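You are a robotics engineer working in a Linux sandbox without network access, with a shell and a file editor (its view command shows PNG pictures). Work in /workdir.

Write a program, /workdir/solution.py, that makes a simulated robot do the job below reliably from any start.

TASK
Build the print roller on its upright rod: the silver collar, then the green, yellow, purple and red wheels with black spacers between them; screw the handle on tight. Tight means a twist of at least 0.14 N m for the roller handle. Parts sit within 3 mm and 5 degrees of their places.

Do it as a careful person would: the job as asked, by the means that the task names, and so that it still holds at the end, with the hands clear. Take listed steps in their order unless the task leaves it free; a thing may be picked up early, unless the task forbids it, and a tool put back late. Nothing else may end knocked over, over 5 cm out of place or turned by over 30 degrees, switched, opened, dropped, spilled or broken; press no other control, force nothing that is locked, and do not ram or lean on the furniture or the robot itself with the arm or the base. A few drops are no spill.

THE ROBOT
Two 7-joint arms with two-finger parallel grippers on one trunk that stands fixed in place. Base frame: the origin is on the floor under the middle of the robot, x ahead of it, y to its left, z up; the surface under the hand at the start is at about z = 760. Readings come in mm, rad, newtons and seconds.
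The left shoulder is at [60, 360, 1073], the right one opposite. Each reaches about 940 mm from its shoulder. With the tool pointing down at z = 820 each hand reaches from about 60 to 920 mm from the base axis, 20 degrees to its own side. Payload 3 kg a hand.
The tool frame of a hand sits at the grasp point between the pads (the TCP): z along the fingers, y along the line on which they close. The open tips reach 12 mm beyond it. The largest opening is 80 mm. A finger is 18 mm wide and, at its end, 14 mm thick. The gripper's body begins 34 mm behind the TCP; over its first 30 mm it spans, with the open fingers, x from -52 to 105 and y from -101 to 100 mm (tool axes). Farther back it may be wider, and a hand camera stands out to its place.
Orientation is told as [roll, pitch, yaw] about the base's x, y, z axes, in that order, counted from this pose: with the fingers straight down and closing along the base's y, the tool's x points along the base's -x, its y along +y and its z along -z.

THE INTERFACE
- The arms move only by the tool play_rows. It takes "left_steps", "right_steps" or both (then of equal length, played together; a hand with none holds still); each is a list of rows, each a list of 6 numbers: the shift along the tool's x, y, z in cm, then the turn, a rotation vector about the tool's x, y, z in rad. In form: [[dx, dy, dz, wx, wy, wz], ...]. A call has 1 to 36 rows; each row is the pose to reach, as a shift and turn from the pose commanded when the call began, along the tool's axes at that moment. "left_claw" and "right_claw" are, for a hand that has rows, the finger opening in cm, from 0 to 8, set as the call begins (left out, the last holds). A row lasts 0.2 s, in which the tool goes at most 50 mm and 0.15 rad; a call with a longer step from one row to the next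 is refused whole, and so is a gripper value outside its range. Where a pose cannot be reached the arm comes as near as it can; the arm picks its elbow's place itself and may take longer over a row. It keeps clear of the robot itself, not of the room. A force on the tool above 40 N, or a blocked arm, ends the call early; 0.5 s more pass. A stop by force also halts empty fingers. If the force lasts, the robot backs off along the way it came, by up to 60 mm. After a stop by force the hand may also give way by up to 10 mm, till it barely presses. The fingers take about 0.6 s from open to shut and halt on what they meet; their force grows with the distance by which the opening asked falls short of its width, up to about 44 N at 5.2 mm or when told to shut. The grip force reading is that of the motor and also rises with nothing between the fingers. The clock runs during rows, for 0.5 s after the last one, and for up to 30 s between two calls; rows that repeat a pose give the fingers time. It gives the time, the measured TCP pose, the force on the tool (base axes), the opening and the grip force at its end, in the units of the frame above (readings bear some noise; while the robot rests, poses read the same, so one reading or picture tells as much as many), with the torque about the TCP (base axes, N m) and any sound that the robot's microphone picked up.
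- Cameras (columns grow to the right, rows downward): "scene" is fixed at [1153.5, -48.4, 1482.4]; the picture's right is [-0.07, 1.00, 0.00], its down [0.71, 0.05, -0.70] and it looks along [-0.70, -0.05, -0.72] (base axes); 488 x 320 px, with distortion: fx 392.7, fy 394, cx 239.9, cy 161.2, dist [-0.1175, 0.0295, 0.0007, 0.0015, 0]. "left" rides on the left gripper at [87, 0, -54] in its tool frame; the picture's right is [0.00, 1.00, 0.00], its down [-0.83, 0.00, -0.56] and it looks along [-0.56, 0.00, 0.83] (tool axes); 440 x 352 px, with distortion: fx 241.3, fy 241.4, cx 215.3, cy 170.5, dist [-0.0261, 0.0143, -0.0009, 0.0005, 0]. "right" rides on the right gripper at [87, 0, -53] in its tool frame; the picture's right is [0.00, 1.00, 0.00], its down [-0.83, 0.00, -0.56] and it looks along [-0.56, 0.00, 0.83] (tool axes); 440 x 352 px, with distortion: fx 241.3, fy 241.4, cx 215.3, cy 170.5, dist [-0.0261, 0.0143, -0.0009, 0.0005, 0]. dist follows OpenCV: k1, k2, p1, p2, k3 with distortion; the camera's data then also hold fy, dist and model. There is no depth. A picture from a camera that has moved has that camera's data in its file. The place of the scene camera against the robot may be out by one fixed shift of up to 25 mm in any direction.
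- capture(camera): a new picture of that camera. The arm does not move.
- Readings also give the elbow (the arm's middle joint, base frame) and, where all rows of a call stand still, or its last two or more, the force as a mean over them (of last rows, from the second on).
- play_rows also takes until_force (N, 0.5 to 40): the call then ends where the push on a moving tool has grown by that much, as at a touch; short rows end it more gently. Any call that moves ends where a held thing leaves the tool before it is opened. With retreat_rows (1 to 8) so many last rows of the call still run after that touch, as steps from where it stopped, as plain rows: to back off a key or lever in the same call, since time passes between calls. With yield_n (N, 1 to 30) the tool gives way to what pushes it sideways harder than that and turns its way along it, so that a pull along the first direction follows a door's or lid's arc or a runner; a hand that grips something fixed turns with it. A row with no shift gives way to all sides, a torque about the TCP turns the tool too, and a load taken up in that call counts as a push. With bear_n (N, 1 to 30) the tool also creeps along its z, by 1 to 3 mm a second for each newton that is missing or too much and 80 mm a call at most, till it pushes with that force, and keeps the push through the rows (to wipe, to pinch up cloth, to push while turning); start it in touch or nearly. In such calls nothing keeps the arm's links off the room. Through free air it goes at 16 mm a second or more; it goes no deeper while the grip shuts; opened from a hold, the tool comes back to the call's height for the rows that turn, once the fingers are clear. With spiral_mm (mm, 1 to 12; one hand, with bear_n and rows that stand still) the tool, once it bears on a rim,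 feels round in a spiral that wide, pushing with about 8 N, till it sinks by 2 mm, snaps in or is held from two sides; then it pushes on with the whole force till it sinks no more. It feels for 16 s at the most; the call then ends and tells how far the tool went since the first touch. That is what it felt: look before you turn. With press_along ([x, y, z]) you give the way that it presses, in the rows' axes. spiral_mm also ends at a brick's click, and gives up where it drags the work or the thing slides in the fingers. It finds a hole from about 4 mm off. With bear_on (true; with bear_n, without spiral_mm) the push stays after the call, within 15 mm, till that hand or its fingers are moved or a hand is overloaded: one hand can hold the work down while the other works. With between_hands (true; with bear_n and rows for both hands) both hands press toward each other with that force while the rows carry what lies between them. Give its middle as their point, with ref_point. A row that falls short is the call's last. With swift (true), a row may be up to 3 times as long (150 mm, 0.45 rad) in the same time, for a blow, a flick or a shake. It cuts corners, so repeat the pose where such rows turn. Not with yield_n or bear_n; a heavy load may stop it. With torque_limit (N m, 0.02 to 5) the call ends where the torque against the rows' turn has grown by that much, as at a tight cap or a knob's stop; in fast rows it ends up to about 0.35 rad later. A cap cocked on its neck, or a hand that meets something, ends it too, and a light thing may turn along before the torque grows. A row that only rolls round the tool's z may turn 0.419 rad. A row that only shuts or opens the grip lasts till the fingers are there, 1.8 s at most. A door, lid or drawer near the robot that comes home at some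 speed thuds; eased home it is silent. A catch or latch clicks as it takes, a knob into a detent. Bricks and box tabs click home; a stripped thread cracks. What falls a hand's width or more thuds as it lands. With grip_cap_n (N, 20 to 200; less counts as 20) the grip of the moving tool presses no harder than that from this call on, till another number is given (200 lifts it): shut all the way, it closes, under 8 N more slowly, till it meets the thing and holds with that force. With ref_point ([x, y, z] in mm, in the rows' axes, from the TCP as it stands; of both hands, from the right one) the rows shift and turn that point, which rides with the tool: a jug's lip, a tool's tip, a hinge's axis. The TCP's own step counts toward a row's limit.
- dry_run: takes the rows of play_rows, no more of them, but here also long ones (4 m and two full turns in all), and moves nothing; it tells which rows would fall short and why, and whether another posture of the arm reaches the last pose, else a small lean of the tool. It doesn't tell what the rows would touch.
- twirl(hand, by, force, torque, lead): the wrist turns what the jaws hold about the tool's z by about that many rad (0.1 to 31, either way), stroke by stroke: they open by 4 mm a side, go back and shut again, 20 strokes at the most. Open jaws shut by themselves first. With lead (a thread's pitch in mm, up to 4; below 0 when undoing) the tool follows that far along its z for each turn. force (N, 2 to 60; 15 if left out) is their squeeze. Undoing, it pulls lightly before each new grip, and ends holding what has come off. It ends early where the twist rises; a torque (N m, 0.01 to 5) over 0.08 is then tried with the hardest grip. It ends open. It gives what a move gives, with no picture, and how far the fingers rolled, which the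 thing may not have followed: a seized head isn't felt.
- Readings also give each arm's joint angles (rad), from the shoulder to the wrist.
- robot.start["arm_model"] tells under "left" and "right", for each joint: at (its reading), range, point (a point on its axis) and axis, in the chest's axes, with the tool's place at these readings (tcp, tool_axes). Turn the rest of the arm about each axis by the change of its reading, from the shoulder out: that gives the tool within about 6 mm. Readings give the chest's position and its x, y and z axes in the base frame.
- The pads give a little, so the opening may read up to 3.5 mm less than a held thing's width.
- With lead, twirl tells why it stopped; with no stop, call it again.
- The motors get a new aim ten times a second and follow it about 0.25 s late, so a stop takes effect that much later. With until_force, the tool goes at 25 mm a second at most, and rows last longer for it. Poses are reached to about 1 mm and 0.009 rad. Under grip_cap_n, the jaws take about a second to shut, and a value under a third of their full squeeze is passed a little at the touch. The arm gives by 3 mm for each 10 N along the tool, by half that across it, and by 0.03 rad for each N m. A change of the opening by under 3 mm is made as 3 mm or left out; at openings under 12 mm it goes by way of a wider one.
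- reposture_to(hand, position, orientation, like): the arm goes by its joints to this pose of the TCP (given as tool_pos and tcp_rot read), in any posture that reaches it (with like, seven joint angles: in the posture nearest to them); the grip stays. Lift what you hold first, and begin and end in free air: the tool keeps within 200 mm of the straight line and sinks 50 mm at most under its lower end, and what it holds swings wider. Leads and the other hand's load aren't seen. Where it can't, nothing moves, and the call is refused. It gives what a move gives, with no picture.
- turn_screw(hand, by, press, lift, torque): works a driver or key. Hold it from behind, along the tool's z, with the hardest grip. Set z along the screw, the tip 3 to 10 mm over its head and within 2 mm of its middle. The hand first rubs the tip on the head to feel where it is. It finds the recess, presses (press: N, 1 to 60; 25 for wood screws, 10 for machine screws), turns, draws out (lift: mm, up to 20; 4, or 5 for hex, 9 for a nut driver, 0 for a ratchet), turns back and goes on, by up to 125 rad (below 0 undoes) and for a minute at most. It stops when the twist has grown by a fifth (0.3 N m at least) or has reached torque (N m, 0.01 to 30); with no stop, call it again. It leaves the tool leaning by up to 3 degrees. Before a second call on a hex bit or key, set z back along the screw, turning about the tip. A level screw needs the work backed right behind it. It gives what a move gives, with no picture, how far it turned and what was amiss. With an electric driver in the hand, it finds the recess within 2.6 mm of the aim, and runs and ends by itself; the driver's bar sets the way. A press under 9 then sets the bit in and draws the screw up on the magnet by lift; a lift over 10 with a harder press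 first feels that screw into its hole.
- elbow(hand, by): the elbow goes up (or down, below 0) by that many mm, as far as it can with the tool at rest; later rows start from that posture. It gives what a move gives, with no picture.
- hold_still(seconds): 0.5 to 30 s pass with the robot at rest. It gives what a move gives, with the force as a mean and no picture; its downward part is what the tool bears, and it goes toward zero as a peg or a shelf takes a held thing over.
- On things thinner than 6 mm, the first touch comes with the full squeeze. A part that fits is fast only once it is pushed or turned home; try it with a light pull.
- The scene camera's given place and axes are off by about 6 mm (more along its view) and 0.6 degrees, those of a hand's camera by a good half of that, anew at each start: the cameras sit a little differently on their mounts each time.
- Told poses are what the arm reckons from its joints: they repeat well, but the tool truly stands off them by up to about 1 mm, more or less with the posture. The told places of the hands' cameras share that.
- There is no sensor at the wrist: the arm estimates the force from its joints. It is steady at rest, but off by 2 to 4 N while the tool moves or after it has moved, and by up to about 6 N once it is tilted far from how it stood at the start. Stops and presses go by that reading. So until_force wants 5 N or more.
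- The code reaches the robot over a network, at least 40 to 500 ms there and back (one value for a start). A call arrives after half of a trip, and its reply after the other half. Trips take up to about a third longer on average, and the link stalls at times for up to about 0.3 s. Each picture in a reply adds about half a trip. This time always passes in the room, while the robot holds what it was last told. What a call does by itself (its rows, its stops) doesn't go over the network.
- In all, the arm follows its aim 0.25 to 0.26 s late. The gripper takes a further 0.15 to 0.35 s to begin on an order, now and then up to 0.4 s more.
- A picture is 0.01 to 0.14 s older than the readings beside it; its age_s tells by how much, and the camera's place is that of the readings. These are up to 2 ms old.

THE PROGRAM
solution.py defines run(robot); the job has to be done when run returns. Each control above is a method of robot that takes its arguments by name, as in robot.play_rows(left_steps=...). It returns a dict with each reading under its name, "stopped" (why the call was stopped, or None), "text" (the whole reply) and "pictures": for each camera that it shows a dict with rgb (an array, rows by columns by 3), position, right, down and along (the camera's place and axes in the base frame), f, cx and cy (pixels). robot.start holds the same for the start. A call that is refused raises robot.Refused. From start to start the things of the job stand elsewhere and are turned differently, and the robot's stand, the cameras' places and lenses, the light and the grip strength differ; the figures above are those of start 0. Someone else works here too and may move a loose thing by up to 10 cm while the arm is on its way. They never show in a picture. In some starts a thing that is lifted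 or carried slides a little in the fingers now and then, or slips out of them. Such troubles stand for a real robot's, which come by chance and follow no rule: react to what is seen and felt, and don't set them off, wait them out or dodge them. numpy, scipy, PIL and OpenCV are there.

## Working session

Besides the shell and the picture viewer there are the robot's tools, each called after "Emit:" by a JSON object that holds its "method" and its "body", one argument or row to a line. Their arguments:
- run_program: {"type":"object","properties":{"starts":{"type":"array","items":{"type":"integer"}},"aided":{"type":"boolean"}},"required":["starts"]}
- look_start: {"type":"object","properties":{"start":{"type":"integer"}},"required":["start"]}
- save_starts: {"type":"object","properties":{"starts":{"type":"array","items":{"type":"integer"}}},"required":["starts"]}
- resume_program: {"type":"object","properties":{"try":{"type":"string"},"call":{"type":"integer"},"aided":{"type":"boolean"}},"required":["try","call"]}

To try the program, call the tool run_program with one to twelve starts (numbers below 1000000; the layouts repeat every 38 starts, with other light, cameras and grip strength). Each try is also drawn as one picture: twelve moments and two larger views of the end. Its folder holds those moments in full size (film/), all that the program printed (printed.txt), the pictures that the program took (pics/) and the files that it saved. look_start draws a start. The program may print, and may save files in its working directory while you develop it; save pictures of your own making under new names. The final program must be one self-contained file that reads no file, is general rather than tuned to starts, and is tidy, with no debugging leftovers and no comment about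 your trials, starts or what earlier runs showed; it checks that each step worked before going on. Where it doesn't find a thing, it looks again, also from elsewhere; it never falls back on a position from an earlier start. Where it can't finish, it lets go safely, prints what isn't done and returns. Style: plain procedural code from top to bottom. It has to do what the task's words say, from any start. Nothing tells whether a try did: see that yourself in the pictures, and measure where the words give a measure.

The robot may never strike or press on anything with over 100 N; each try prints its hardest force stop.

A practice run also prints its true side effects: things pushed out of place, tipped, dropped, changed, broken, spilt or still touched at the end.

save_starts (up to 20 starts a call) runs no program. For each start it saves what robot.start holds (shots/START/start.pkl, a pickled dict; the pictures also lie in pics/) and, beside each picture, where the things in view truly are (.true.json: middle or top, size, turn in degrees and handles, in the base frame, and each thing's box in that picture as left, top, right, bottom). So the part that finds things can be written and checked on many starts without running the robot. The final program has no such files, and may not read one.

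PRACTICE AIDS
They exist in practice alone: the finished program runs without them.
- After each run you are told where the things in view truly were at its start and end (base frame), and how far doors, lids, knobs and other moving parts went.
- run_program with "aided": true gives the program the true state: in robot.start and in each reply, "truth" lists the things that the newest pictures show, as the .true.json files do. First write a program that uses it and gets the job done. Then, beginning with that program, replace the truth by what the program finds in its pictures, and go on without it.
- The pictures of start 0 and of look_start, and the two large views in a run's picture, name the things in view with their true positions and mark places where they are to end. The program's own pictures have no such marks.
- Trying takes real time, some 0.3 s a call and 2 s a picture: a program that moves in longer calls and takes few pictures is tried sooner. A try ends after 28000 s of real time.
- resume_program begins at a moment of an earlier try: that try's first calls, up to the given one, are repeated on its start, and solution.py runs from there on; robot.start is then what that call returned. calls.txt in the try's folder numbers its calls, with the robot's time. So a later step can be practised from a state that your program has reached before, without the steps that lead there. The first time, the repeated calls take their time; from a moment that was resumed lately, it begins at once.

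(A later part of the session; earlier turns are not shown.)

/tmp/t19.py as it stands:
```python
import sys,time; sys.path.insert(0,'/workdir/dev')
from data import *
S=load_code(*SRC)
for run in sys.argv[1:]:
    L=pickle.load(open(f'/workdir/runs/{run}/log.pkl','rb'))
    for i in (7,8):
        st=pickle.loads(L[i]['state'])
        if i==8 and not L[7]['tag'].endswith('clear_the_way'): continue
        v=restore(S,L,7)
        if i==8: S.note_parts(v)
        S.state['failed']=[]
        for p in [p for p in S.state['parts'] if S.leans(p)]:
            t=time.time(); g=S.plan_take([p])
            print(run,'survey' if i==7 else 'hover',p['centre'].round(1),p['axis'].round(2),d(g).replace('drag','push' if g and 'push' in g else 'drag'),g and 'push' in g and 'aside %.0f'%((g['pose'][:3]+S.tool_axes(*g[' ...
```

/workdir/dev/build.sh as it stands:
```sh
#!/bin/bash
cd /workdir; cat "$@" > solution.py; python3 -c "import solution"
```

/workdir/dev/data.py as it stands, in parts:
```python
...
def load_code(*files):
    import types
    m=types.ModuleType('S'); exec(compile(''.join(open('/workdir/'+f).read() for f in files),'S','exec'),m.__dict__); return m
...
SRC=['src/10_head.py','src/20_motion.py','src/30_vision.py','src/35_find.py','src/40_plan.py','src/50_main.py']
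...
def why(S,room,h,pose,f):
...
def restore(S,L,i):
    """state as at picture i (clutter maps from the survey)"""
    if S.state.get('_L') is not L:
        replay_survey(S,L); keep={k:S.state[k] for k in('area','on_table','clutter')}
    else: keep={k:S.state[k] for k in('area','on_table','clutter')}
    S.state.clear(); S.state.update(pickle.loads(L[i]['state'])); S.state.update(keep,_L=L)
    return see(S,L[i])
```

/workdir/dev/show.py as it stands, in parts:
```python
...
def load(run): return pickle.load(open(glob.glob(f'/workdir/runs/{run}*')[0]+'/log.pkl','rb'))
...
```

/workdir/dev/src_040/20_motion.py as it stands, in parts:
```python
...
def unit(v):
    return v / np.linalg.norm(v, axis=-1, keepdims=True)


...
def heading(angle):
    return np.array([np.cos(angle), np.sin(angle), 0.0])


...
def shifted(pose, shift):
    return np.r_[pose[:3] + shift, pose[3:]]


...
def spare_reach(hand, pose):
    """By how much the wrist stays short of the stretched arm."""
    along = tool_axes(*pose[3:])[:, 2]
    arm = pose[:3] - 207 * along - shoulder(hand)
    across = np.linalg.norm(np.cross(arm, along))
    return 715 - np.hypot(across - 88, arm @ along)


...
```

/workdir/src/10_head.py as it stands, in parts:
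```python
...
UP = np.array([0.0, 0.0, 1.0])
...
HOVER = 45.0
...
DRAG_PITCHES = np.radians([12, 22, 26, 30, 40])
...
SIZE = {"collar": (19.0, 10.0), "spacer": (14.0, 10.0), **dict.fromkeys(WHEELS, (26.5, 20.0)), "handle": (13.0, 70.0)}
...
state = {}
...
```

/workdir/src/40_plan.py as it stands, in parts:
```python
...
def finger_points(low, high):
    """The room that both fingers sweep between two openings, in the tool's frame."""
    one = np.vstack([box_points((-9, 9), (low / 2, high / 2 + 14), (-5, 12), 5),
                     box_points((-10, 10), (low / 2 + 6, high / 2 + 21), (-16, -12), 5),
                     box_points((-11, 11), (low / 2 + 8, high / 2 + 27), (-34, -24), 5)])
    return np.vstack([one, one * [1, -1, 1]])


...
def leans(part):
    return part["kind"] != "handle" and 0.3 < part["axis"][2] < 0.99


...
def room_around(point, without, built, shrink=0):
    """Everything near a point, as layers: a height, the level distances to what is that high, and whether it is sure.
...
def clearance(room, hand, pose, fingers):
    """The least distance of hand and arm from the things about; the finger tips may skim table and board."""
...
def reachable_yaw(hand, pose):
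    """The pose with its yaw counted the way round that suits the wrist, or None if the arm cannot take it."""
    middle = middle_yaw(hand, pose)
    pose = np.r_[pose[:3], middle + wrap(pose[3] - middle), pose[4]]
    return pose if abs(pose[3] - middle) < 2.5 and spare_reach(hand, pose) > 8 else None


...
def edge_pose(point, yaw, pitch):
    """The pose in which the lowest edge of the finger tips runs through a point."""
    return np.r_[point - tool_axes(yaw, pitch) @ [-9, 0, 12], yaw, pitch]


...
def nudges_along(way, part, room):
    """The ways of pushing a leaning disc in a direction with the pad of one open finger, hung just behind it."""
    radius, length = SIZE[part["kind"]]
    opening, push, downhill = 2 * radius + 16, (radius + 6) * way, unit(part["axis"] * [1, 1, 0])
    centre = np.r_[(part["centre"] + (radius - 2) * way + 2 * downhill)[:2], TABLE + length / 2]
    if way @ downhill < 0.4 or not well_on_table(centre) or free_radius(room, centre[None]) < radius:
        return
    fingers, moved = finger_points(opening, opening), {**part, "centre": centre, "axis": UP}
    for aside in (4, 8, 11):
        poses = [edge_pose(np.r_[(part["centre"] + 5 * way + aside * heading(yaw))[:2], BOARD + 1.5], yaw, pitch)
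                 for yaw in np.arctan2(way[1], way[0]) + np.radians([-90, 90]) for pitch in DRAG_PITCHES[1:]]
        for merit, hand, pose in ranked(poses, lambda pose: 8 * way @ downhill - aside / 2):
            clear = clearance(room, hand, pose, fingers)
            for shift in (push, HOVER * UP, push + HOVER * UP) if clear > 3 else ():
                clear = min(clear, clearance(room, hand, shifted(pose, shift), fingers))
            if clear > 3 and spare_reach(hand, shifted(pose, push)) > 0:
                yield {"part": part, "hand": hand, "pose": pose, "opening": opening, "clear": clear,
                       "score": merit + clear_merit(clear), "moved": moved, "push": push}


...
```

```bash
cd /workdir; cat src/30_vision.py src/35_find.py
```

```text
# ---------------------------------------------------------------- seeing

def project(view, points):
    local = np.float32((points - view["eye"]) @ view["lens"])
    return local[..., :2] / np.maximum(local[..., 2:], 1.0)


def sample(image, pixels):
    """The image's values at pixel places; 0 outside it."""
    flat = pixels.reshape(-1, pixels.shape[-2], 2).astype(np.float32)
    return cv2.remap(image, flat, None, cv2.INTER_LINEAR).reshape(pixels.shape[:-1] + image.shape[2:])


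def cover(view, points):
    """Mark what lies behind a convex body as hidden."""
    hull = cv2.convexHull(np.clip(project(view, points), -3000, 3000).astype(np.int32))
    cv2.fillConvexPoly(view["open"], hull, 0.0)


def view_of(hand, picture):
    """A picture without lens distortion, with its colour slopes at two scales."""
    lens = np.array([[picture["f"], 0, picture["cx"]], [0, picture["fy"], picture["cy"]], [0, 0, 1]])
    rgb = np.asarray(picture["rgb"], np.float32) / 255
    maps = cv2.initUndistortRectifyMap(lens, np.array(picture["dist"]), None, lens, rgb.shape[1::-1], cv2.CV_32FC1)
    rgb = np.clip(cv2.remap(rgb, *maps, cv2.INTER_CUBIC, borderMode=cv2.BORDER_REPLICATE), 0, 1)
    level = cv2.GaussianBlur(rgb, (0, 0), 4) + 0.12
    channels = np.float32([[1, 0, 0, 2.5], [0, 1, 0, -2.5], [0, 0, 1, 0]])
    slopes = [[cv2.Scharr(cv2.GaussianBlur(rgb, (0, 0), blur), -1, *order, scale=(blur + 0.8) / 32) / level @ channels
               for order in ((1, 0), (0, 1))] for blur in (1.8, 0.7)]
    return {"rgb": rgb, "slopes": slopes, "open": np.ones(rgb.shape[:2], np.float32),
            "eye": picture["position"] + state[hand]["axes"] @ state[hand].get("mount", np.zeros(3)),
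            "lens": (lens @ [picture["right"], picture["down"], picture["along"]]).T}


def edge_score(view, points, tangents, weights, fine):
    """How well the picture's edges follow each of many outlines, from 0 to 1."""
    pixels = project(view, points)
    du, dv = np.moveaxis(project(view, points + 0.2 * tangents) - pixels, -1, 0)[..., None]
    right, down = (sample(slope, pixels) for slope in view["slopes"][fine])
    across, lengthwise = (np.sqrt(np.einsum("...c,...c", slope, slope))
                          for slope in (down * du - right * dv, right * du + down * dv))
    strength = np.maximum(across - lengthwise, 0) / (np.hypot(du, dv)[..., 0] + 1e-6)
    seen = weights * sample(view["open"], pixels)
    return (seen * strength / (strength + 0.08)).sum(-1) / np.maximum(seen.sum(-1), 0.6 * weights.sum(-1) + 1e-9)


def search(score, spread, rounds=1, doubt=0.01):
    """The small change that scores best, by rounds of a narrowing random search, and its score."""
    results = []
    for _ in range(rounds):
        best, shape = np.zeros(len(spread)), np.eye(len(spread))
        for stage in range(10):
            tries = best + RANDOM.standard_normal((120 if stage else 300, len(spread))) @ shape.T
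            tries[0] = best
            values = score(tries * spread, stage > 2) - doubt * (tries ** 2).sum(1)
            order = np.argsort(-values)
            best, near = tries[order[0]], tries[order[:12]] - tries[order[0]]
            shape = np.linalg.cholesky(0.5 * near.T @ near / 12 + 0.15 * shape @ shape.T)
        results.append((best * spread, values[order[0]]))
    return max(results, key=lambda found: found[1])


def straight_edges(corners, count=12):
    """Points and directions along lines given by their ends."""
    starts, ends = np.array(corners, float).transpose(1, 0, 2)
    points = starts + np.linspace(0.1, 0.9, count)[:, None, None] * (ends - starts)
    return points.reshape(-1, 3), np.tile(unit(ends - starts), (count, 1))


def outline(shape, centres, axes, eye):
    """The edges of a turned part in many poses: points, directions and whether the eye sees them."""
    height = ((eye - centres) * axes).sum(1, keepdims=True)
    toward = eye - centres - height * axes + 1e-6
    away = np.linalg.norm(toward, axis=1, keepdims=True)
    pieces, least_count = [], 40 * (np.hypot(away, height).mean() < 125)
    for radius, bore, low, high in shape:
        for ring in filter(None, (radius, bore)):
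            turn = np.linspace(0, 2 * np.pi, max(least_count, int(9 * np.sqrt(ring))), endpoint=False)
            pieces += [(ring, turn, end, 0.0) for end in (low, high)]
        graze = np.arccos(radius / np.maximum(away, radius))
        line = np.linspace(low, high, int((high - low) / 3) + 2)[1:-1]
        pieces += [(radius, side * graze, line, 1.0) for side in (-1, 1)]
    ring, turn, z, straight = np.concatenate([np.broadcast_arrays(*piece, away)[:4] for piece in pieces], axis=2,
                                             dtype=np.float32)
    x, y = ring * np.cos(turn), ring * np.sin(turn)
    dx, dy, dz = np.float32(away) - x, -y, np.float32(height) - z + 1e-6
    closest, seen = -(x * dx + y * dy) / (dx * dx + dy * dy + 1e-9), np.ones(x.shape, bool)
    for radius, bore, low, high in shape:
        ends = [np.clip((end - z) / dz, 0, 1) for end in (low + 0.3, high - 0.3)]
        nearest = np.clip(closest, np.minimum(*ends), np.maximum(*ends))
        least, first, last = ((x + t * dx) ** 2 + (y + t * dy) ** 2 for t in (nearest, *ends))
        seen &= (ends[0] == ends[1]) | (least > (radius - 0.1) ** 2) | (np.maximum(first, last) < (bore + 0.1) ** 2)
    frame = np.stack([toward / away, np.cross(axes, toward / away), axes], axis=1)
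    tangents = np.stack([-np.sin(turn) * (1 - straight), np.cos(turn) * (1 - straight), straight], axis=2)
    return centres[:, None] + np.stack([x, y, z], axis=2) @ frame, tangents @ frame, seen


def square_to(axis):
    """Two directions at right angles to an axis; the first is level."""
    level = unit(np.cross(axis, UP) + [1e-6, 0, 0])
    return np.array([level, np.cross(axis, level)])


def fit(views, shape, centre, axis, shift, rise=0.0, tilt=(0.0, 0.0), colour=None, rounds=1):
    """The pose near the given one in which a turned part best fits the pictures: centre, axis and score."""
    sight = unit(views[0]["eye"] - centre)
    ways = np.vstack([np.eye(3)[:2], sight / max(sight[2], 0.4)])

    def poses(changes):
        return centre + changes[:, :3] @ ways, unit(axis + changes[:, 3:] @ square_to(axis))

    def score(changes, fine):
        centres, axes = poses(changes)
        total = 0.0
        for view in views:
            points, tangents, seen = outline(shape, centres, axes, view["eye"])
            total += edge_score(view, points, tangents, seen, fine)
            if colour:
                inside = project(view, 0.92 * points + 0.08 * centres[:, None])
                total -= 0.5 * (sample(view["open"], inside) * (1 - sample(view["masks"][colour], inside))).mean(1)
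        return total / len(views)

    change, value = search(score, np.r_[shift, shift, rise, tilt], rounds)
    centres, axes = poses(change[None])
    return centres[0], axes[0], value


def calibrate(hand, picture):
    """Find how the camera sits on its mount from the edges of the finger pads."""
    view = view_of(hand, picture)
    corners = PAD_CORNERS + [0, state[hand]["gap"] / 2, 0]
    sides = corners[[[0, 1], [0, 2], [2, 3], [3, 4]]]
    points, tangents = (v @ state[hand]["axes"].T for v in straight_edges(np.vstack([sides, sides * [1, -1, 1]])))

    def score(changes, fine):
        moved = pose_of(hand)[:3] + points - (changes @ state[hand]["axes"].T)[:, None]
        return edge_score(view, moved, tangents, np.ones(moved.shape[:2]), fine)

    change, value = search(score, np.full(3, 4.0), 4, 0.004)
    if value > 0.65:
        state[hand]["mount"] = change
    return value


def colour_masks(rgb):
    hue, saturation, value = cv2.split(cv2.cvtColor(cv2.GaussianBlur(rgb, (0, 0), 0.7), cv2.COLOR_RGB2HSV))

    def tinted(middle, width, least, most=1.0):
        return (np.abs((hue - middle + 180) % 360 - 180) < width) & (saturation > least) & (saturation <= most)

    masks = {"green": tinted(140, 25, 0.45), "yellow": tinted(46, 15, 0.7), "purple": tinted(262, 28, 0.4),
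             "red": tinted(0, 14, 0.55), "mat": tinted(196, 24, 0.55), "wood": tinted(32, 18, 0.24, 0.76),
             "collar": (saturation < 0.25) & (value > 0.16),
             "paper": (saturation < 0.25) & (value > 0.55 * np.median(value)),
             "spacer": (value < 0.45) & (saturation * value < 0.09) & (value < 0.7 * np.median(value))}
    return {kind: mask.astype(np.float32) for kind, mask in masks.items()}


def look(hand):
    """Take a picture with a hand's camera; what its fingers hide is marked."""
    picture = state["robot"].capture(camera=hand)["pictures"][hand]
    if "mount" not in state[hand] and state[hand]["gap"] > 75:
        calibrate(hand, picture)
    view = view_of(hand, picture)
    view["masks"] = colour_masks(view["rgb"])
    for finger in np.split(finger_points(state[hand]["gap"], state[hand]["gap"]), 2):
        cover(view, pose_of(hand)[:3] + finger @ state[hand]["axes"].T)
    if state.get("board"):
        mark_handle_wood(view)
    return view


def mark_handle_wood(view):
    """The handle's wood is a little redder than the board's."""
    rgb, wood = cv2.GaussianBlur(view["rgb"], (0, 0), 1.2) + 0.01, view["masks"]["wood"]
    redness, points = np.log(rgb[..., 0] / rgb[..., 1]), grid(state["board"][0], BOARD_HALF, 4)
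    on_board = from_above(view, redness, points, BOARD)[from_above(view, wood * view["open"], points, BOARD) > 0.9]
    plain = np.median(on_board) if len(on_board) > 300 else 0.1
    for name, least in (("redder", 0.0), ("handle", 0.6)):
        view["masks"][name] = np.float32(wood * np.clip((redness - plain) / 0.06, least, 1))


def roller_shape(built):
    """The holder, the rod and what is on it, with heights counted from the rod's top."""
    sections = [(HOLDER_RADIUS, BOARD, HOLDER_TOP), (13, HOLDER_TOP, FLANGE_TOP - 5), (17, FLANGE_TOP - 5, FLANGE_TOP)]
    for kind in built:
        sections.append((SHAPE[kind][0][0], sections[-1][2], sections[-1][2] + SIZE[kind][1]))
    sections.append((4, sections[-1][2], max(ROD_TOP, sections[-1][2] + 1)))
    return [(radius, 0, low - ROD_TOP, high - ROD_TOP) for radius, low, high in sections]


def without_roller(view):
    view = {**view, "open": view["open"].copy()}
    for radius, _, low, high in roller_shape(state["built"]):
        ring = state["rod"] + circle(radius + 1.5)
        cover(view, np.vstack([ring + low * UP, ring + high * UP]))
    return view


def grid(centre, half, cell=CELL):
    """Level points in rows along x and columns along y."""
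    return np.moveaxis(np.mgrid[-half[0]:half[0]:cell, -half[1]:half[1]:cell], 0, -1) + centre[:2]


def from_above(view, image, points, height):
    return sample(image, project(view, np.dstack([points, np.full(points.shape[:2], height)])))


def bare_mat(views, points, height):
    """Where any picture shows the mat, and where any shows the place at all."""
    seen = np.array([from_above(view, view["open"], points, height) > 0.99 for view in views])
    mat = np.array([from_above(view, view["masks"]["mat"], points, height) > 0.5 for view in views])
    return (seen & mat).any(0), seen.any(0)


def table_top(mat):
    """The outline of the mat, filled."""
    mat = cv2.morphologyEx(mat.astype(np.uint8), cv2.MORPH_OPEN, np.ones((4, 4)))
    return cv2.fillConvexPoly(np.zeros_like(mat), cv2.convexHull(cv2.findNonZero(mat)), 1) if mat.any() else mat


def find_board(views):
    """The middle of the work board and its turn, or None."""
    points = grid(np.array([650.0, 0.0]), (450, 600), 3)
    mat, seen = bare_mat(views, points, BOARD)
    solid = cv2.morphologyEx(table_top(mat) * (seen & ~mat), cv2.MORPH_OPEN,
                             cv2.getStructuringElement(cv2.MORPH_ELLIPSE, (27, 27)))
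    for contour in cv2.findContours(solid, cv2.RETR_EXTERNAL, cv2.CHAIN_APPROX_SIMPLE)[0]:
        middle, size, turn = cv2.minAreaRect(points[contour[:, 0, 1], contour[:, 0, 0]].astype(np.float32))
        if np.abs(np.sort(size) - 2 * BOARD_HALF).max() < 40:
            return fit_board(views, np.array(middle), wrap(2 * np.radians(turn + 90 * (size[0] > size[1]))) / 2, 8.0)
    return None


def fit_board(views, middle, turn, shift):
    corners = np.array([[1, 1, 0], [1, -1, 0], [-1, -1, 0], [-1, 1, 0]]) * np.r_[BOARD_HALF, 0]
    points, tangents = straight_edges(corners[[[0, 1], [1, 2], [2, 3], [3, 0]]], 40)

    def score(changes, fine):
        turned = Rotation.from_rotvec((turn + changes[:, 2:]) * UP).as_matrix().transpose(0, 2, 1)
        moved = points @ turned + np.c_[middle + changes[:, :2], np.full(len(changes), BOARD)][:, None]
        return sum(edge_score(view, moved, tangents @ turned, np.ones(moved.shape[:2]), fine) for view in views)

    change, _ = search(score, np.array([shift, shift, shift / 400]))
    return middle + change[:2], turn + change[2]


def find_rod(views):
    """The rod's top, from the outline of the holder and the rod near one of the board's long edges."""
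    middle, turn = state["board"]
    fits = [fit(views, roller_shape([]), np.r_[middle, ROD_TOP] + side * ROD_OFFSET * heading(turn), UP, 4.0, rounds=2)
            for side in (1, -1)]
    top, _, score = max(fits, key=lambda found: found[2])
    return top if score > 0.3 else None


def measure_rod(view, shift):
    """Place the rod by its tip in a picture from above it. Tells whether the tip was seen."""
    tip, _, score = fit([view], ROD_TIP, state["rod"], UP, shift, colour="collar", rounds=3)
    if score > 0.4:
        state["rod"] = tip
    return score > 0.4


def beyond_board(points):
    """How far points lie outside the board's edges, along its short and its long side, and these two directions."""
    middle, turn = state["board"]
    ways = np.array([heading(turn), heading(turn + np.pi / 2)])
    local = (points[..., :2] - middle) @ ways[:, :2].T
    return np.abs(local) - BOARD_HALF, np.sign(local)[..., None] * ways


def at_rest(kind, place):
    """Centre and axis of a disc at a place: flat on the board, flat on the table or leaning on the board's edge."""
    radius, _, _, half = SHAPE[kind][0]
    outside, ways = beyond_board(place)
    tilts = np.linspace(np.arcsin((BOARD - TABLE) / (1.0 * radius)), np.arcsin((BOARD - TABLE) / (2 * radius)), 20)
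    offsets = ((BOARD - TABLE) / np.sin(tilts) - radius) * np.cos(tilts) + half * np.sin(tilts)
    if not 0 < outside.max() < offsets[-1]:
        return np.r_[place[:2], (BOARD if outside.max() <= 0 else TABLE) + half], UP
    tilt = np.interp(outside.max(), offsets, tilts)
    return (np.r_[place[:2], TABLE + radius * np.sin(tilt) + half * np.cos(tilt)],
            UP * np.cos(tilt) + ways[outside.argmax()] * np.sin(tilt))


def judged(view, kind, centre, axis, edges):
    """A fitted part, scored by its edges and by how much of it has its colour."""
    core = [(0.7 * radius, 0, 0.85 * low, 0.85 * high) for radius, _, low, high in SHAPE[kind]]
    pixels = project(view, outline(core, centre[None], axis[None], view["eye"])[0])
    seen = sample(view["open"], pixels)
    colour = (sample(view["masks"][kind], pixels) * seen).sum() / max(seen.sum(), 1)
    return {"kind": kind, "centre": centre, "axis": axis, "score": edges * min(1.0, colour / 0.85) ** 2,
            "seen": seen.mean(), "range": np.linalg.norm(view["eye"] - centre)}


def raised(view, point, height):
    """The point on the same line of sight that lies so high over the board or the table."""
    height += BOARD if beyond_board(point)[0].max() < 0 else TABLE
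    return point + (view["eye"] - point) * (height - point[2]) / (view["eye"][2] - point[2])


def fit_on_rim(view, kind, centre):
    """Fit a disc that stands on its rim."""
    centre = raised(view, centre, SHAPE[kind][0][0])
    fits = [fit([view], SHAPE[kind], centre, heading(yaw), 3.0, 0.0, (0.35, 0.0)) for yaw in np.arange(4) * np.pi / 4]
    return judged(view, kind, *max(fits, key=lambda found: found[2]))


def fit_handle(view, centre, axis):
    """Fit the handle near a place: standing, or lying either way along a direction."""
    shape, height = SHAPE["handle"], np.interp(beyond_board(centre)[0].max(), [0, 25], [BOARD + 14, TABLE + 15])
    fits = [fit([view], shape, raised(view, centre, SIZE["handle"][1] / 2), UP, 6.0, colour="handle", rounds=3)]
    if axis[2] < 0.9:
        fits += [fit([view], shape, np.r_[centre[:2], height], unit(way * axis * [1, 1, 0] - 0.06 * UP), 4.0, 2.0,
                     (0.08, 0.04), "handle", rounds=2) for way in (1, -1)]
    return max((judged(view, "handle", *found) for found in fits), key=lambda part: part["score"])


def fit_disc(view, kind, centre):
    """Fit a disc near a place: flat, leaning on the board's edge or, if it is in full view, standing on its rim."""
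    centre = fit([view], SHAPE[kind], *at_rest(kind, centre), 3.0)[0]
    outside, ways = beyond_board(centre)
    poses = [at_rest(kind, centre + by * ways[outside.argmax()]) for by in (-3, 0, 3)]
    fits = [fit([view], SHAPE[kind], np.r_[centre[:2], height], np.array(axis), 1.5, 0.7, [0.06 * (axis[2] < 1)] * 2)
            for height, *axis in {(place[2], *axis) for place, axis in poses}]
    part = judged(view, kind, *max(fits, key=lambda found: found[2]))
    if part["score"] < 0.55:
        standing = fit_on_rim(view, kind, part["centre"])
        if standing["seen"] > 0.8 and standing["score"] > max(0.52, part["score"] + 0.1):
            return standing
    return part


def peaks(response, least, apart, most=5):
    response = response.copy()
    for _ in range(most):
        place = np.unravel_index(response.argmax(), response.shape)
        if response[place] < least:
            return
        yield place
        cv2.circle(response, (int(place[1]), int(place[0])), int(apart / CELL), 0.0, -1)


def mean_over(image, kernel):
    return cv2.filter2D(image, -1, kernel.astype(np.float32) / kernel.sum())


def area_seen(view):
    """The part of the work area that a picture shows, and where in it the table is."""
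    shown = from_above(view, view["open"], state["area"], BOARD) > 0
    left, top, width, height = cv2.boundingRect(shown * state["on_table"])
    window = np.s_[top:top + height + 1, left:left + width + 1]
    return state["area"][window], state["on_table"][window]


def offsets_within(distance):
    return grid(np.zeros(2), [CELL * (distance // CELL + 0.5)] * 2) + CELL / 2


def disc(radius):
    return np.uint8(np.linalg.norm(offsets_within(radius), axis=2) <= radius)


def on_area(image, points):
    """The values at level points of a map of the work area."""
    return sample(image, (points - state["area"][0, 0])[..., ::-1] / CELL)


def disc_guesses(view, kind, points, on_table):
    radius, length = SHAPE[kind][0][0], SIZE[kind][1]
    distance = np.linalg.norm(offsets_within(radius + 10), axis=2)
    mask = from_above(view, view["masks"][kind] * view["open"], points, BOARD + length / 2)
    inside = mean_over(mask, (distance > 5) & (distance < radius - 2))
    around = mean_over(mask, (distance > radius + 4) & (distance < radius + 10))
    response = (inside - 0.6 * around) * (inside > 0.55) * on_table
    return [(np.r_[points[place], BOARD], UP) for place in peaks(response, 0.42, radius)]


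def handle_guesses(view, points, on_table):
    """Places and directions of bars of redder wood."""
    mask = from_above(view, view["masks"]["redder"] * view["open"], points, BOARD + 12)
    angles, responses = np.linspace(0, np.pi, 18, endpoint=False), []
    for angle in angles:
        u, v = (offsets_within(52) @ heading(angle + turn)[:2] for turn in (0, np.pi / 2))
        halves = [mean_over(mask, (np.abs(u - side) < 17) & (np.abs(v) < 10)) for side in (-17, 17)]
        sides = mean_over(mask, (np.abs(u) < 30) & (np.abs(np.abs(v) - 19) < 4))
        ends = mean_over(mask, (np.abs(np.abs(u) - 45) < 6) & (np.abs(v) < 10))
        responses.append(np.minimum(*halves) - 0.6 * sides - 0.4 * ends)
    responses = np.array(responses) * on_table
    return [(np.r_[points[place], BOARD + 12], heading(angles[responses[:, place[0], place[1]].argmax()]))
            for place in peaks(responses.max(0), 0.3, 45, 3)]


def spine(part):
    """Points along a part's axis that its radius sweeps."""
    return part["centre"] + np.outer(np.linspace(-28, 28, 9) if part["kind"] == "handle" else 0, part["axis"])


def distance_to(part, points):
    """How far points lie from a part's side, seen from above."""
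    return np.linalg.norm(points[:, None, :2] - spine(part)[:, :2], axis=2).min(1) - SIZE[part["kind"]][0]


def clearly_seen(part):
    return part["score"] > (0.28 if part["kind"] == "handle" else 0.52)


def note_parts(view):
    """Bring the list of loose parts up to date with a picture.

    A part noted before loses most of its score if its colour is gone, and yields to any fair fit from close by.
    """
    view = without_roller(view)
    area, wanted = area_seen(view), ORDER[len(state["built"]):]
    guesses = [(kind, *guess) for kind in SIZE if kind in wanted
               for guess in (handle_guesses(view, *area) if kind == "handle" else disc_guesses(view, kind, *area))]
    for part in state["parts"]:
        now = judged(view, part["kind"], part["centre"], part["axis"], 1.0)
        if now["seen"] > 0.6:
            close = now["range"] < 220
            part["score"] = min(part["score"] * (0.85 if now["score"] > 0.4 else 0.2), 0.25 if close else 1.0)
            if part["kind"] == "handle" or close:
                guesses.append((part["kind"], part["centre"], part["axis"]))
    found = [fit_handle(view, centre, axis) if kind == "handle" else fit_disc(view, kind, centre)
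             for kind, centre, axis in guesses]
    found = [part for part in found if part["seen"] > 0.5]
    parts = []
    for part in sorted(state["parts"] + found, key=lambda part: -part["score"]):
        missing = wanted.count(part["kind"]) > [other["kind"] for other in parts].count(part["kind"])
        apart = all(distance_to(other, spine(part)).min() > 0.5 * SIZE[part["kind"]][0] for other in parts)
        if apart and part["score"] > (0.2 if missing else 0.58):
            parts.append(part)
            if clearly_seen(part):
                near = distance_to(part, state["area"].reshape(-1, 2)) < 18
                state["clutter"][near.reshape(state["on_table"].shape)] = 0
    state["parts"] = parts


def standing_things(view, off_board):
    """Where on the table a picture shows something other than the mat or a plain sheet of paper."""
    seen, mat, white = (from_above(view, mask, state["area"], TABLE)
                        for mask in (view["open"], view["masks"]["mat"], view["masks"]["paper"]))
    covered = np.uint8(off_board & (seen > 0.99) & (mat < 0.5))
    solid = cv2.morphologyEx(covered * (white < 0.5), cv2.MORPH_OPEN, disc(6))
    sheet = cv2.morphologyEx(covered * (1 - cv2.dilate(solid, disc(24))), cv2.MORPH_OPEN, np.ones((15, 15)))
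    things = cv2.morphologyEx(covered * (1 - cv2.dilate(sheet, disc(3))), cv2.MORPH_OPEN, np.ones((2, 2)))
    return np.dstack([seen > 0.99, cv2.dilate(things, disc(3))]).astype(np.float32)


def note_table(views):
    """Note where the table is around the board, and how high the other things on it may stand."""
    points = state["area"] = grid(state["board"][0] + [50, 0], (240, 540))
    table = table_top(bare_mat(views, points, TABLE)[0])
    state["on_table"] = cv2.dilate(table, disc(10))
    off_board = (cv2.erode(table, disc(10)) > 0) & (beyond_board(points)[0].max(2) > 15)
    shown = [(view["eye"], standing_things(without_roller(view), off_board)) for view in views]
    state["clutter"] = np.zeros((*table.shape, len(CLUTTER_TOPS)), np.float32)
    for height in np.arange(TABLE + 5, CLUTTER_TOPS[-1], 5):
        seen, filled = sum(on_area(image, eye[:2] + (points - eye[:2]) * (eye[2] - TABLE) / (eye[2] - height))
                           for eye, image in shown).transpose(2, 0, 1)
        state["clutter"][off_board & (seen > 0.5) & (filled > seen - 0.5), np.sum(CLUTTER_TOPS <= height)] = 1


def well_on_table(point):
    """Whether there is table all round a point."""
    return on_area(state["on_table"], (point + circle(60))[None, :, :2]).all()
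```

```bash
cd /workdir; cat dev/data.py; cat dev/shim.py; ls runs | tail -80 | tr '\n' ' '; nproc
```

```text
import pickle,glob,re,numpy as np,sys
sys.path.insert(0,'/workdir'); sys.path.insert(0,'/workdir/dev')
from show import sheet
def logs(*pre):
    out={}
    for p in pre:
        for d in sorted(glob.glob(f'/workdir/runs/{p}_start*'),key=lambda d:int(d.split('start')[-1])):
            try: out[int(d.split('start')[-1])]=pickle.load(open(d+'/log.pkl','rb'))
            except FileNotFoundError: pass
    return out
def parts_of(truth):
    out=[]; W=sorted([t for t in truth if t['name']=='print wheel'],key=lambda t:t['centre'][1])
    for t in truth:
        k={'collar':'collar','spacer ring':'spacer','roller handle':'handle','print wheel':'wheel'}.get(t['name'])
        if k: out.append((k,np.array(t['centre']),t['tilt']))
    return out
def rod_of(L):
    return next(np.array(t['centre']) for l in L for t in l['truth'] or [] if t['name']=='roller rod')
def layout(L):
    P=[]
    for l in L:
        if l['tag'] in('high','low'):
            for p in parts_of(l['truth']):
                if all(q[0]!=p[0] or np.linalg.norm(q[1]-p[1])>12 for q in P): P.append(p)
    W=sorted([p for p in P if p[0]=='wheel'],key=lambda p:p[1][1])
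    return [p for p in P if p[0]!='wheel']+[(k,*p[1:]) for k,p in zip(['green','purple','red','yellow'],W)]
def load_code(*files):
    import types
    m=types.ModuleType('S'); exec(compile(''.join(open('/workdir/'+f).read() for f in files),'S','exec'),m.__dict__); return m
def setup(S,l):
    S.take_readings(l['read'])
def calib(S,L):
    S.state.clear(); out=[]
    for l in L:
        if l['tag']=='high': setup(S,l); out.append(S.calibrate(l['cam'],l['pic']))
    return out
SRC=['src/10_head.py','src/20_motion.py','src/30_vision.py','src/35_find.py','src/40_plan.py','src/50_main.py']
class Fake:
    def capture(s,camera): return {'pictures':{camera:s.pic}}
def see(S,l):
    setup(S,l); f=Fake(); f.pic=l['pic']; S.state['robot']=f; return S.look(l['cam'])
def draw(S,v,parts,k=2):
    import cv2
    im=cv2.resize((v['rgb']*255*(0.6+0.4*v['open'][...,None])).astype(np.uint8),None,fx=k,fy=k,interpolation=cv2.INTER_CUBIC)
    for p in parts:
        P,t,w=S.outline(p.get('shape') or S.SHAPE[p['kind']],p['centre'][None],p['axis'][None],v['eye'])
        for u in (S.project(v,P[w])+0.5)*k: cv2.circle(im,(int(u[0]),int(u[1])),0 if k<3 else 1,(255,0,255),-1)
        u=S.project(v,p['centre'])*k; cv2.putText(im,'%s %.2f'%(p['kind'][:2],p['score']),(int(u[0])+10,int(u[1])),0,0.45,(255,255,255),1)
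    return im
def start(S,L):
    S.state.clear(); S.state.update(built=[],parts=[],failed=[])
    V=[see(S,l) for l in L if l['tag']=='high']
    S.state['board']=S.find_board(V); S.state['rod']=S.find_rod(V); S.note_table(V); return V
def crop(S,v,f,half=48,out=190):
    import cv2
    u=S.project(v,f['centre']); r=half*241/np.linalg.norm(v['eye']-f['centre']); k=out/2/r
    M=np.float32([[k,0,out/2-k*u[0]],[0,k,out/2-k*u[1]]])
    im=(np.clip(cv2.warpAffine(v['rgb']*(0.6+0.4*v['open'][...,None]),M,(out,out),flags=cv2.INTER_CUBIC),0,1)*255).astype(np.uint8)
    P,t,w=S.outline(f.get('shape') or S.SHAPE[f['kind']],f['centre'][None],f['axis'][None],v['eye'])
    for q in (S.project(v,P[w])-u)*k+out/2: cv2.circle(im,(int(round(q[0])),int(round(q[1]))),0,(255,0,255),-1); 
    return im
def replay_survey(S,L):
    it=iter(L); st=pickle.loads(L[0]['state']); S.state.clear(); S.state.update(arms=st['arms'],chest=st['chest'],built=[],parts=[],failed=[])
    old=S.look_from; S.look_from=lambda *a:see(S,next(it))
    try: S.survey()
    finally: S.look_from=old
def d(g): return 'NONE' if not g else '%s%.0f/y%.0f/c%.0f%s'%(g['hand'][0],np.degrees(g['pose'][4]),np.degrees(g['pose'][3]),g['clear'],' drag %s'%(g['moved']['centre']-g['part']['centre'])[:2].round() if 'moved' in g else '')
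def why(S,room,h,pose,f):
    axes=S.tool_axes(*pose[3:]); B=S.arm_balls(h,pose); out=[]
    for n,P,sk in(('f',f,12),('b',S.BODY,1.5)):
        for (be,ab,g,su),L in zip(S.distances(room,pose[:3]+P@axes.T),room[1]):
            v=np.maximum(be,ab*(sk if g else 1))
            if su: out.append((round(float(v.min())),n,int(L[0]),P[v.argmin()].astype(int).tolist()))
    for (be,ab,g,su),L in zip(S.distances(room,B),room[1]):
        v=np.hypot(be,np.maximum(ab,0))-B[:,3]-3; out.append((round(float(v.min())),'a',int(L[0]),int(v.argmin())))
    return min(out,key=lambda o:o[0])
def restore(S,L,i):
    """state as at picture i (clutter maps from the survey)"""
    if S.state.get('_L') is not L:
        replay_survey(S,L); keep={k:S.state[k] for k in('area','on_table','clutter')}
    else: keep={k:S.state[k] for k in('area','on_table','clutter')}
    S.state.clear(); S.state.update(pickle.loads(L[i]['state'])); S.state.update(keep,_L=L)
    return see(S,L[i])


# ---- development only
import pickle as _pk, time as _tm, sys as _sys, traceback as _tb
_F=None
def _p(*a):
    global _F
    _F=_F or open('dbg.txt','w'); print(*a,file=_F,flush=True)
def _where():
    f=_sys._getframe(2); n=[]
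    while f:
        c=f.f_code.co_name
        if c[0] not in '_<' and c not in('play','move','look','run','f','w','travel') and f.f_globals is globals(): n.append(c)
        f=f.f_back
    return '<'.join(n[:3])
_r=lambda v,k=1:np.round(np.asarray(v,float),k).tolist()
class _Log:
    def __init__(s,robot):
        s.r=robot; s.Refused=robot.Refused; s.start=robot.start; s.log=[]; s.truth=robot.start.get('truth') or []; s.last=robot.start; s.n=0
    def _read(s,r): return {k:v for k,v in r.items() if k not in('pictures','truth','arm_model','text')}
    def __getattr__(s,name):
        def f(**kw):
            s.n+=1; tag=_where()
            r=getattr(s.r,name)(**kw)
            if name=='capture':
                s.truth=r.get('truth') or []
                c=kw['camera']; s.log.append(dict(tag=tag,n=s.n,cam=c,pic=dict(r['pictures'][c]),truth=r.get('truth'),read=s._read(s.last),
                    state=_pk.dumps({k:v for k,v in state.items() if k not in('robot','area','on_table','reply','clutter')})))
                _p(' #%d pic%d'%(s.n,len(s.log)-1),c,tag)
            elif name!='dry_run':
                s.last=r
                h=kw.get('hand') or ('left' if 'left_steps' in kw else 'right')
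                extra=[l[:150] for l in r['text'].split('\n') if l.split(':')[0] not in r or l.startswith(('fingers','strokes','sound','heard'))]
                extra=[l for l in extra if not l.startswith('stopped')]
                _p('  #%d t%.0f'%(s.n,r['clock']),h[0],tag,r[h+'_tool_pos'],_r(r[h+'_tcp_rot'],2),'F',r[h+'_ft_force'],'Tz',r[h+'_wrist_torque'][2],r[OTHER[h]+'_wrist_torque'][2],'gap',r[h+'_finger_gap'],('STOP '+r['stopped'][:130]) if r['stopped'] else '',extra or '')
            return r
        return f
def _true(kind,p):
    T=[t for t in state['robot'].truth if t['name']=={'collar':'collar','spacer':'spacer ring','handle':'roller handle','rod':'roller rod'}.get(kind,'print wheel')]
    if not T: return 'no truth'
    t=min(T,key=lambda t:np.linalg.norm(np.array(t['centre'])-p)); return 'err %s tilt %s'%(_r(p-t['centre']),t['tilt'])
def _wrap(name,after):
    g=globals()[name]
    def w(*a,**k):
        r=g(*a,**k); after(r,*a,**k); return r
    globals()[name]=w
_wrap('move',lambda r,h,*g,**k:r=='fell short' and _p('SHORT',h,_r(g[-1],2),_r(pose_of(h),2)))
_wrap('calibrate',lambda r,h,p:_p('CAL',h,_r(r,2),_r(state[h].get('mount',0))))
_wrap('measure_rod',lambda r,*a:_p('ROD',r,_r(state['rod']),_true('rod',state['rod']-[0,0,102])))
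_wrap('note_parts',lambda r,v:_p('PARTS',' '.join('%s%.2f(%.0f,%.0f)'%(p['kind'][0],p['score'],*p['centre'][:2]) for p in state['parts'])))
_wrap('choose_plan',lambda g,*a:_p('GRIP' if 'moved' not in g else ('NUDGE to %s' if 'push' in g else 'DRAG to %s')%_r(g['moved']['centre']),g['part']['kind'],g['hand'],_r(g['pose'],2),'clear %.1f score %.2f'%(g['clear'],g['part']['score']),_r(g['part']['axis'],2),_true(g['part']['kind'],g['part']['centre'])))
_wrap('measure_held',lambda r,h,held,v:_p('HELD',held['kind'],r,_r(held['offset']),'pitch %.0f'%np.degrees(upright_pitch(held['axis'])),'tilt %.0f'%np.degrees(np.arccos((state[h]['axes']@held['axis'])[2])),_true(held['kind'],pose_of(h)[:3]+state[h]['axes']@held['offset'])))
_wrap('tops_the_stack',lambda r,h,k:_p('TOP',k,r is not None and (_r(r),_true(k,r))))
_wrap('plan_rest',lambda r,*a:_p('REST',_r(r,2)))
_wrap('handle_middle',lambda r,h:_p('HANDLE',_r(r),_true('handle',r),[(t['name'],t['yaw'],t['foot_top_z']) for t in state['robot'].truth if t['name'] in('roller handle','roller rod')]))
_wrap('stroke_handle',lambda r,*a:_p('STROKE',_r(r,2),_r(a[-1],2)))
_wrap('twist_between',lambda r,*a:_p('TWIST',_r(r,2)))
_wrap('turn_till_tight',lambda r,*a:_p('TURNED',r))
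def _trace(name):
    g=globals()[name]
    def w(*a,**k):
        try: return g(*a,**k)
        except Exception:
            _p('EXC',_tb.format_exc()[-900:]); raise
    globals()[name]=w
for _n in ('survey','clear_the_way','add','screw_handle','let_go'): _trace(_n)
_run=run
def run(robot):
    robot=_Log(robot); t0=_tm.time()
    try: _run(robot)
    finally:
        _pk.dump(robot.log,open('log.pkl','wb')); print('real %.0f s, cpu %.0f s, %d pictures'%(_tm.time()-t0,_tm.process_time(),len(robot.log)))
030_start95 030_start99 031_start42 032_start42 033_start42 034_start101 034_start17 034_start2 034_start25 034_start40 034_start44 034_start55 034_start6 034_start63 034_start78 034_start82 034_start93 035_start118 035_start123 035_start128 035_start133 035_start136 035_start161 035_start166 035_start42 035_start80 035_start90 035_start95 035_start99 036_start26 036_start27 036_start28 036_start29 036_start30 036_start31 036_start32 036_start33 036_start34 036_start35 036_start36 036_start37 037_start30 037_start35 037_start37 037_start47 037_start52 037_start90 038_start101 038_start2 038_start25 038_start40 038_start55 038_start63 038_start78 038_start93 039_start128 039_start166 039_start52 039_start57 039_start85 039_start90 039_start98 040_start123 040_start161 040_start85 040_start9 041_start101 041_start2 041_start25 041_start40 041_start55 041_start63 041_start78 041_start93 042_start2 042_start25 042_start55 042_start63 042_start78 042_start93 2
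```

```bash
cd /workdir; md5sum solution.py dev/final_036.py; grep -n "clear > 3" src/40_plan.py; ls -d runs/*_start9 runs/*_start47 runs/*_start85 runs/*_start123 runs/*_start161; ls runs/*_start{9,47,85,123,161}/log.pkl
```

```text
7bdd19d04f50718c8e8f6b860d012898  solution.py
7bdd19d04f50718c8e8f6b860d012898  dev/final_036.py
248:        if clear > 3:
255:            if clear > 3 and spare_reach(hand, later[-1]) > 8:
276:            for shift in (push, HOVER * UP, push + HOVER * UP) if clear > 3 else ():
278:            if clear > 3 and spare_reach(hand, shifted(pose, push)) > 0:
runs/016_start9
runs/018_start9
runs/019_start9
runs/020_start9
runs/021_start9
runs/022_start9
runs/023_start9
runs/029_start47
runs/030_start47
runs/030_start85
runs/035_start123
runs/035_start161
runs/037_start47
runs/039_start85
runs/040_start123
runs/040_start161
runs/040_start85
runs/040_start9
runs/016_start9/log.pkl
runs/018_start9/log.pkl
runs/019_start9/log.pkl
runs/020_start9/log.pkl
runs/021_start9/log.pkl
runs/023_start9/log.pkl
runs/029_start47/log.pkl
runs/030_start47/log.pkl
runs/030_start85/log.pkl
runs/035_start123/log.pkl
runs/035_start161/log.pkl
runs/037_start47/log.pkl
runs/039_start85/log.pkl
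runs/040_start123/log.pkl
runs/040_start161/log.pkl
runs/040_start85/log.pkl
runs/040_start9/log.pkl
```

```bash
cd /workdir; cat > /tmp/t20.py <<'EOF'
import sys,time; sys.path.insert(0,'/workdir/dev')
from data import *
S=load_code(*SRC)
run=sys.argv[1]
L=pickle.load(open(f'/workdir/runs/{run}/log.pkl','rb'))
v=restore(S,L,7); S.state['failed']=[]
print('rod',S.state['rod'].round(1),'board',S.state['board'])
for p in [p for p in S.state['parts'] if S.leans(p)]:
    print(p['centre'].round(1),p['axis'].round(2))
    room=S.room_around(p['centre'],p,[],12)
    radius,length=S.SIZE[p['kind']]
    downhill=S.unit(p['axis']*[1,1,0]); op=2*radius+16; f=S.finger_points(op,op)
    for ang in range(-178,180,4):
        way=S.heading(np.radians(ang))
        if way@downhill<0.3: continue
        best=[]
        for aside in (4,8,11):
            for sgn in (-90,90):
                for pitch in S.DRAG_PITCHES[1:]:
                    yaw=np.radians(ang+sgn)
                    pose=S.edge_pose(np.r_[(p['centre']+5*way+aside*S.heading(yaw))[:2],S.BOARD+1.5],yaw,pitch)
                    for h in S.SIDE:
                        q=S.reachable_yaw(h,pose)
                        if q is None: continue
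                        push=(radius+6)*way
                        c=[(S.clearance(room,h,S.shifted(q,s),f),k) for k,s in enumerate((0*push,push,45*S.UP,push+45*S.UP))]
                        cm,k=min(c)
                        best.append((round(float(cm),1),h,aside,round(np.degrees(q[3])),round(np.degrees(pitch)),k,round(S.spare_reach(h,S.shifted(q,push))),q,(0*push,push,45*S.UP,push+45*S.UP)[k]))
        best.sort(key=lambda b:-b[0])
        if best:
            b=best[0]; print(ang,'%.2f'%(way@downhill),b[:7],why(S,room,b[1],S.shifted(b[7],b[8]),f))
EOF
python3 /tmp/t20.py 030_start47
```

```text
rod [645.7  50.6 972. ] board (array([575.66226072,  50.69352391]), np.float64(-0.0013192271653877227))
[696.8  47.5 771.4] [0.52 0.   0.86]
-70 0.33 (3.2, 'left', 11, 20, 26, 1, -3) (6, 'b', 793, [-52, -16, -41])
-66 0.40 (3.2, 'left', 11, 24, 26, 1, 1) (6, 'b', 793, [-52, -16, -41])
-62 0.46 (2.2, 'left', 11, 28, 26, 0, 5) (2, 'f', 779, [9, 31, 12])
-58 0.52 (1.0, 'left', 11, 32, 30, 0, 0) (1, 'f', 779, [9, 31, 12])
-54 0.58 (-1.0, 'left', 4, 36, 30, 0, 9) (-1, 'f', 779, [4, 26, 12])
-50 0.64 (-1.0, 'left', 4, 40, 30, 0, 15) (-1, 'f', 779, [0, 31, 12])
-46 0.69 (-1.0, 'left', 4, 44, 30, 0, 21) (-1, 'f', 779, [-4, 36, 12])
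-42 0.74 (-1.0, 'left', 4, 48, 30, 0, 27) (-1, 'f', 779, [-4, 31, 12])
-38 0.78 (-1.0, 'left', 4, 52, 30, 0, 33) (-1, 'f', 779, [-9, 36, 12])
-34 0.82 (-1.0, 'left', 4, 56, 30, 0, 40) (-1, 'f', 779, [-9, 31, 12])
-30 0.86 (-1.0, 'left', 4, 60, 30, 0, 47) (-1, 'f', 779, [-9, 31, 7])
-26 0.90 (-1.0, 'left', 4, 64, 40, 0, 45) (-1, 'f', 779, [-9, 26, 12])
-22 0.92 (-1.0, 'left', 4, -112, 40, 0, 36) (-1, 'f', 779, [-9, -22, 3])
-18 0.95 (-1.0, 'left', 4, -108, 40, 0, 27) (-1, 'f', 779, [-9, -22, 3])
-14 0.97 (-1.0, 'left', 4, -104, 40, 0, 18) (-1, 'f', 779, [-9, -22, 3])
-10 0.98 (-1.0, 'left', 4, -100, 40, 0, 10) (-1, 'f', 779, [-9, -22, 3])
-6 0.99 (-1.0, 'left', 4, -96, 40, 0, 1) (-1, 'f', 779, [-9, -22, 3])
-2 1.00 (-1.0, 'left', 4, -92, 40, 0, -7) (-1, 'f', 779, [-9, -22, 12])
2 1.00 (-4.8, 'left', 11, -88, 30, 0, 5) (-5, 'a', 974, 32)
6 1.00 (-1.7, 'left', 11, -84, 30, 0, -1) (-2, 'a', 974, 32)
10 0.99 (-1.0, 'left', 11, -80, 30, 0, -6) (-1, 'f', 779, [-9, -31, 7])
14 0.97 (-8.7, 'left', 11, -76, 26, 0, 0) (-9, 'a', 974, 8)
18 0.95 (-7.2, 'left', 11, -72, 26, 0, -4) (-7, 'a', 974, 8)
22 0.93 (-10.0, 'left', 4, -68, 26, 0, -2) (-10, 'a', 974, 8)
26 0.90 (-1.0, 'right', 4, -64, 30, 0, 19) (-1, 'f', 779, [-9, -31, 12])
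30 0.87 (-1.0, 'right', 4, -60, 30, 0, 12) (-1, 'f', 779, [-9, -36, 12])
34 0.83 (-1.0, 'right', 4, -56, 30, 0, 5) (-1, 'f', 779, [-4, -31, 12])
38 0.79 (-1.0, 'right', 4, -52, 30, 0, -2) (-1, 'f', 779, [-4, -36, 12])
42 0.75 (-1.0, 'right', 4, -48, 30, 0, -8) (-1, 'f', 779, [0, -31, 12])
46 0.70 (-1.8, 'right', 4, -44, 26, 0, -9) (-2, 'a', 974, 35)
50 0.65 (-4.0, 'right', 11, 140, 40, 1, 39) (-4, 'a', 974, 8)
54 0.59 (-3.1, 'right', 11, 144, 40, 1, 48) (-3, 'a', 974, 8)
58 0.54 (-1.7, 'right', 11, 148, 40, 1, 57) (-2, 'a', 974, 8)
62 0.48 (-1.8, 'right', 11, 152, 40, 0, 66) (-2, 'a', 974, 2)
66 0.41 (-4.8, 'right', 11, 156, 40, 0, 74) (-5, 'a', 974, 2)
70 0.35 (-6.8, 'left', 11, -200, 40, 0, 187) (-7, 'a', 974, 2)
```

```bash
cd /workdir; python3 - <<'EOF'
p='src/40_plan.py'; s=open(p).read()
s=s.replace("if way @ downhill < 0.4 or","if way @ downhill < 0.35 or")
s=s.replace("push + HOVER * UP) if clear > 3 else ():","push + HOVER * UP) if clear > 1.5 else ():")
s=s.replace("if clear > 3 and spare_reach(hand, shifted(pose, push)) > 0:","if clear > 1.5 and spare_reach(hand, shifted(pose, push)) > 0:")
open(p,'w').write(s)
EOF
sed -i 's/if i==8 and not L\[7\]/if i==8 and (len(L)<9 or not L[7]/; s/endswith(.clear_the_way.): continue/endswith("clear_the_way")): continue/; s/        st=pickle.loads(L\[i\]\[.state.\])//' /tmp/t19.py; cat /tmp/t19.py | sed -n 4,9p
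(timeout 560 python3 /tmp/t19.py 030_start47 030_start85 037_start47 035_start123 035_start161 > /tmp/a.txt 2>&1 &
timeout 560 python3 /tmp/t19.py 040_start9 040_start85 040_start123 040_start161 039_start85 039_start90 039_start52 > /tmp/b.txt 2>&1; wait); cat /tmp/a.txt /tmp/b.txt
```

```text
for run in sys.argv[1:]:
    L=pickle.load(open(f'/workdir/runs/{run}/log.pkl','rb'))
    for i in (7,8):

        if i==8 and (len(L)<9 or not L[7]['tag'].endswith("clear_the_way")): continue
        v=restore(S,L,7)
030_start47 survey [696.8  47.5 771.4] [0.52 0.   0.86] l26/y24/c3 push [  7. -11.] aside 11 21s
030_start47 hover [699.4  47.6 770.5] [0.42 0.03 0.91] l26/y28/c3 push [  8. -10.] aside 11 10s
030_start85 survey [696.8  48.6 771.4] [ 0.5  -0.02  0.87] l26/y24/c3 push [  7. -11.] aside 8 16s
030_start85 hover [698.2  46.5 770.6] [0.45 0.01 0.89] l26/y24/c3 push [  7. -11.] aside 8 17s
037_start47 survey [697.1  47.2 771. ] [0.5  0.01 0.87] l26/y28/c3 push [  8. -11.] aside 11 19s
037_start47 hover [697.9  48.2 772.8] [0.63 0.   0.78] l26/y24/c3 push [  7. -11.] aside 8 14s
035_start123 survey [698.8  47.4 770.6] [0.45 0.04 0.89] l26/y32/c3 push [  8. -10.] aside 11 9s
035_start123 hover [698.9  47.4 770.5] [0.44 0.03 0.9 ] l26/y32/c3 push [  8. -10.] aside 11 10s
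035_start161 survey [699.9  49.  770.9] [ 0.48 -0.02  0.88] l30/y36/c4 push [  9. -10.] aside 11 18s
035_start161 hover [698.9  47.9 770.5] [ 0.43 -0.01  0.9 ] l26/y24/c3 push [  7. -11.] aside 8 18s
040_start9 survey [698.8  47.  771.7] [ 0.53 -0.    0.85] l26/y24/c3 push [  7. -11.] aside 8 14s
040_start9 hover [698.5  48.3 772.9] [ 0.65 -0.02  0.76] l26/y24/c3 push [  7. -11.] aside 8 13s
040_start85 survey [696.3  49.8 771.4] [0.51 0.01 0.86] l26/y28/c3 push [  8. -11.] aside 11 15s
040_start85 hover [698.6  46.8 770.5] [0.44 0.03 0.9 ] l26/y28/c3 push [  8. -10.] aside 11 15s
040_start123 survey [698.9  47.4 770.7] [0.45 0.04 0.89] l26/y32/c3 push [  8. -10.] aside 11 12s
040_start123 hover [698.8  48.  770.5] [0.45 0.03 0.89] l26/y32/c3 push [  8. -10.] aside 11 12s
040_start161 survey [696.3  48.7 771.6] [ 0.53 -0.    0.85] l26/y28/c3 push [  8. -11.] aside 11 13s
040_start161 hover [699.3  47.9 770.3] [0.43 0.   0.9 ] l26/y28/c3 push [  8. -11.] aside 8 14s
039_start85 survey [696.7  50.  771.2] [0.5  0.   0.87] l26/y28/c4 push [  8. -11.] aside 11 13s
039_start90 survey [749.  105.1 770.9] [0.48 0.01 0.88] l26/y60/c3 push [12. -6.] aside 4 7s
039_start90 hover [747.8 104.2 771.9] [ 0.57 -0.    0.82] l22/y64/c4 push [13. -5.] aside 4 7s
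039_start52 survey [747.7 103.8 771.4] [0.51 0.01 0.86] l26/y76/c13 push [14. -3.] aside 4 8s
039_start52 hover [746.7 102.8 771.3] [0.54 0.01 0.84] l26/y76/c13 push [14. -3.] aside 4 7s
```

```bash
cd /workdir; awk 'length>120' src/*.py; mkdir -p dev/src_043 && cp src/*.py dev/src_043/; dev/build.sh src/*.py dev/shim.py; md5sum solution.py
```

```text
80f645e32bbeb8e45be2cb93976d6794  solution.py
```

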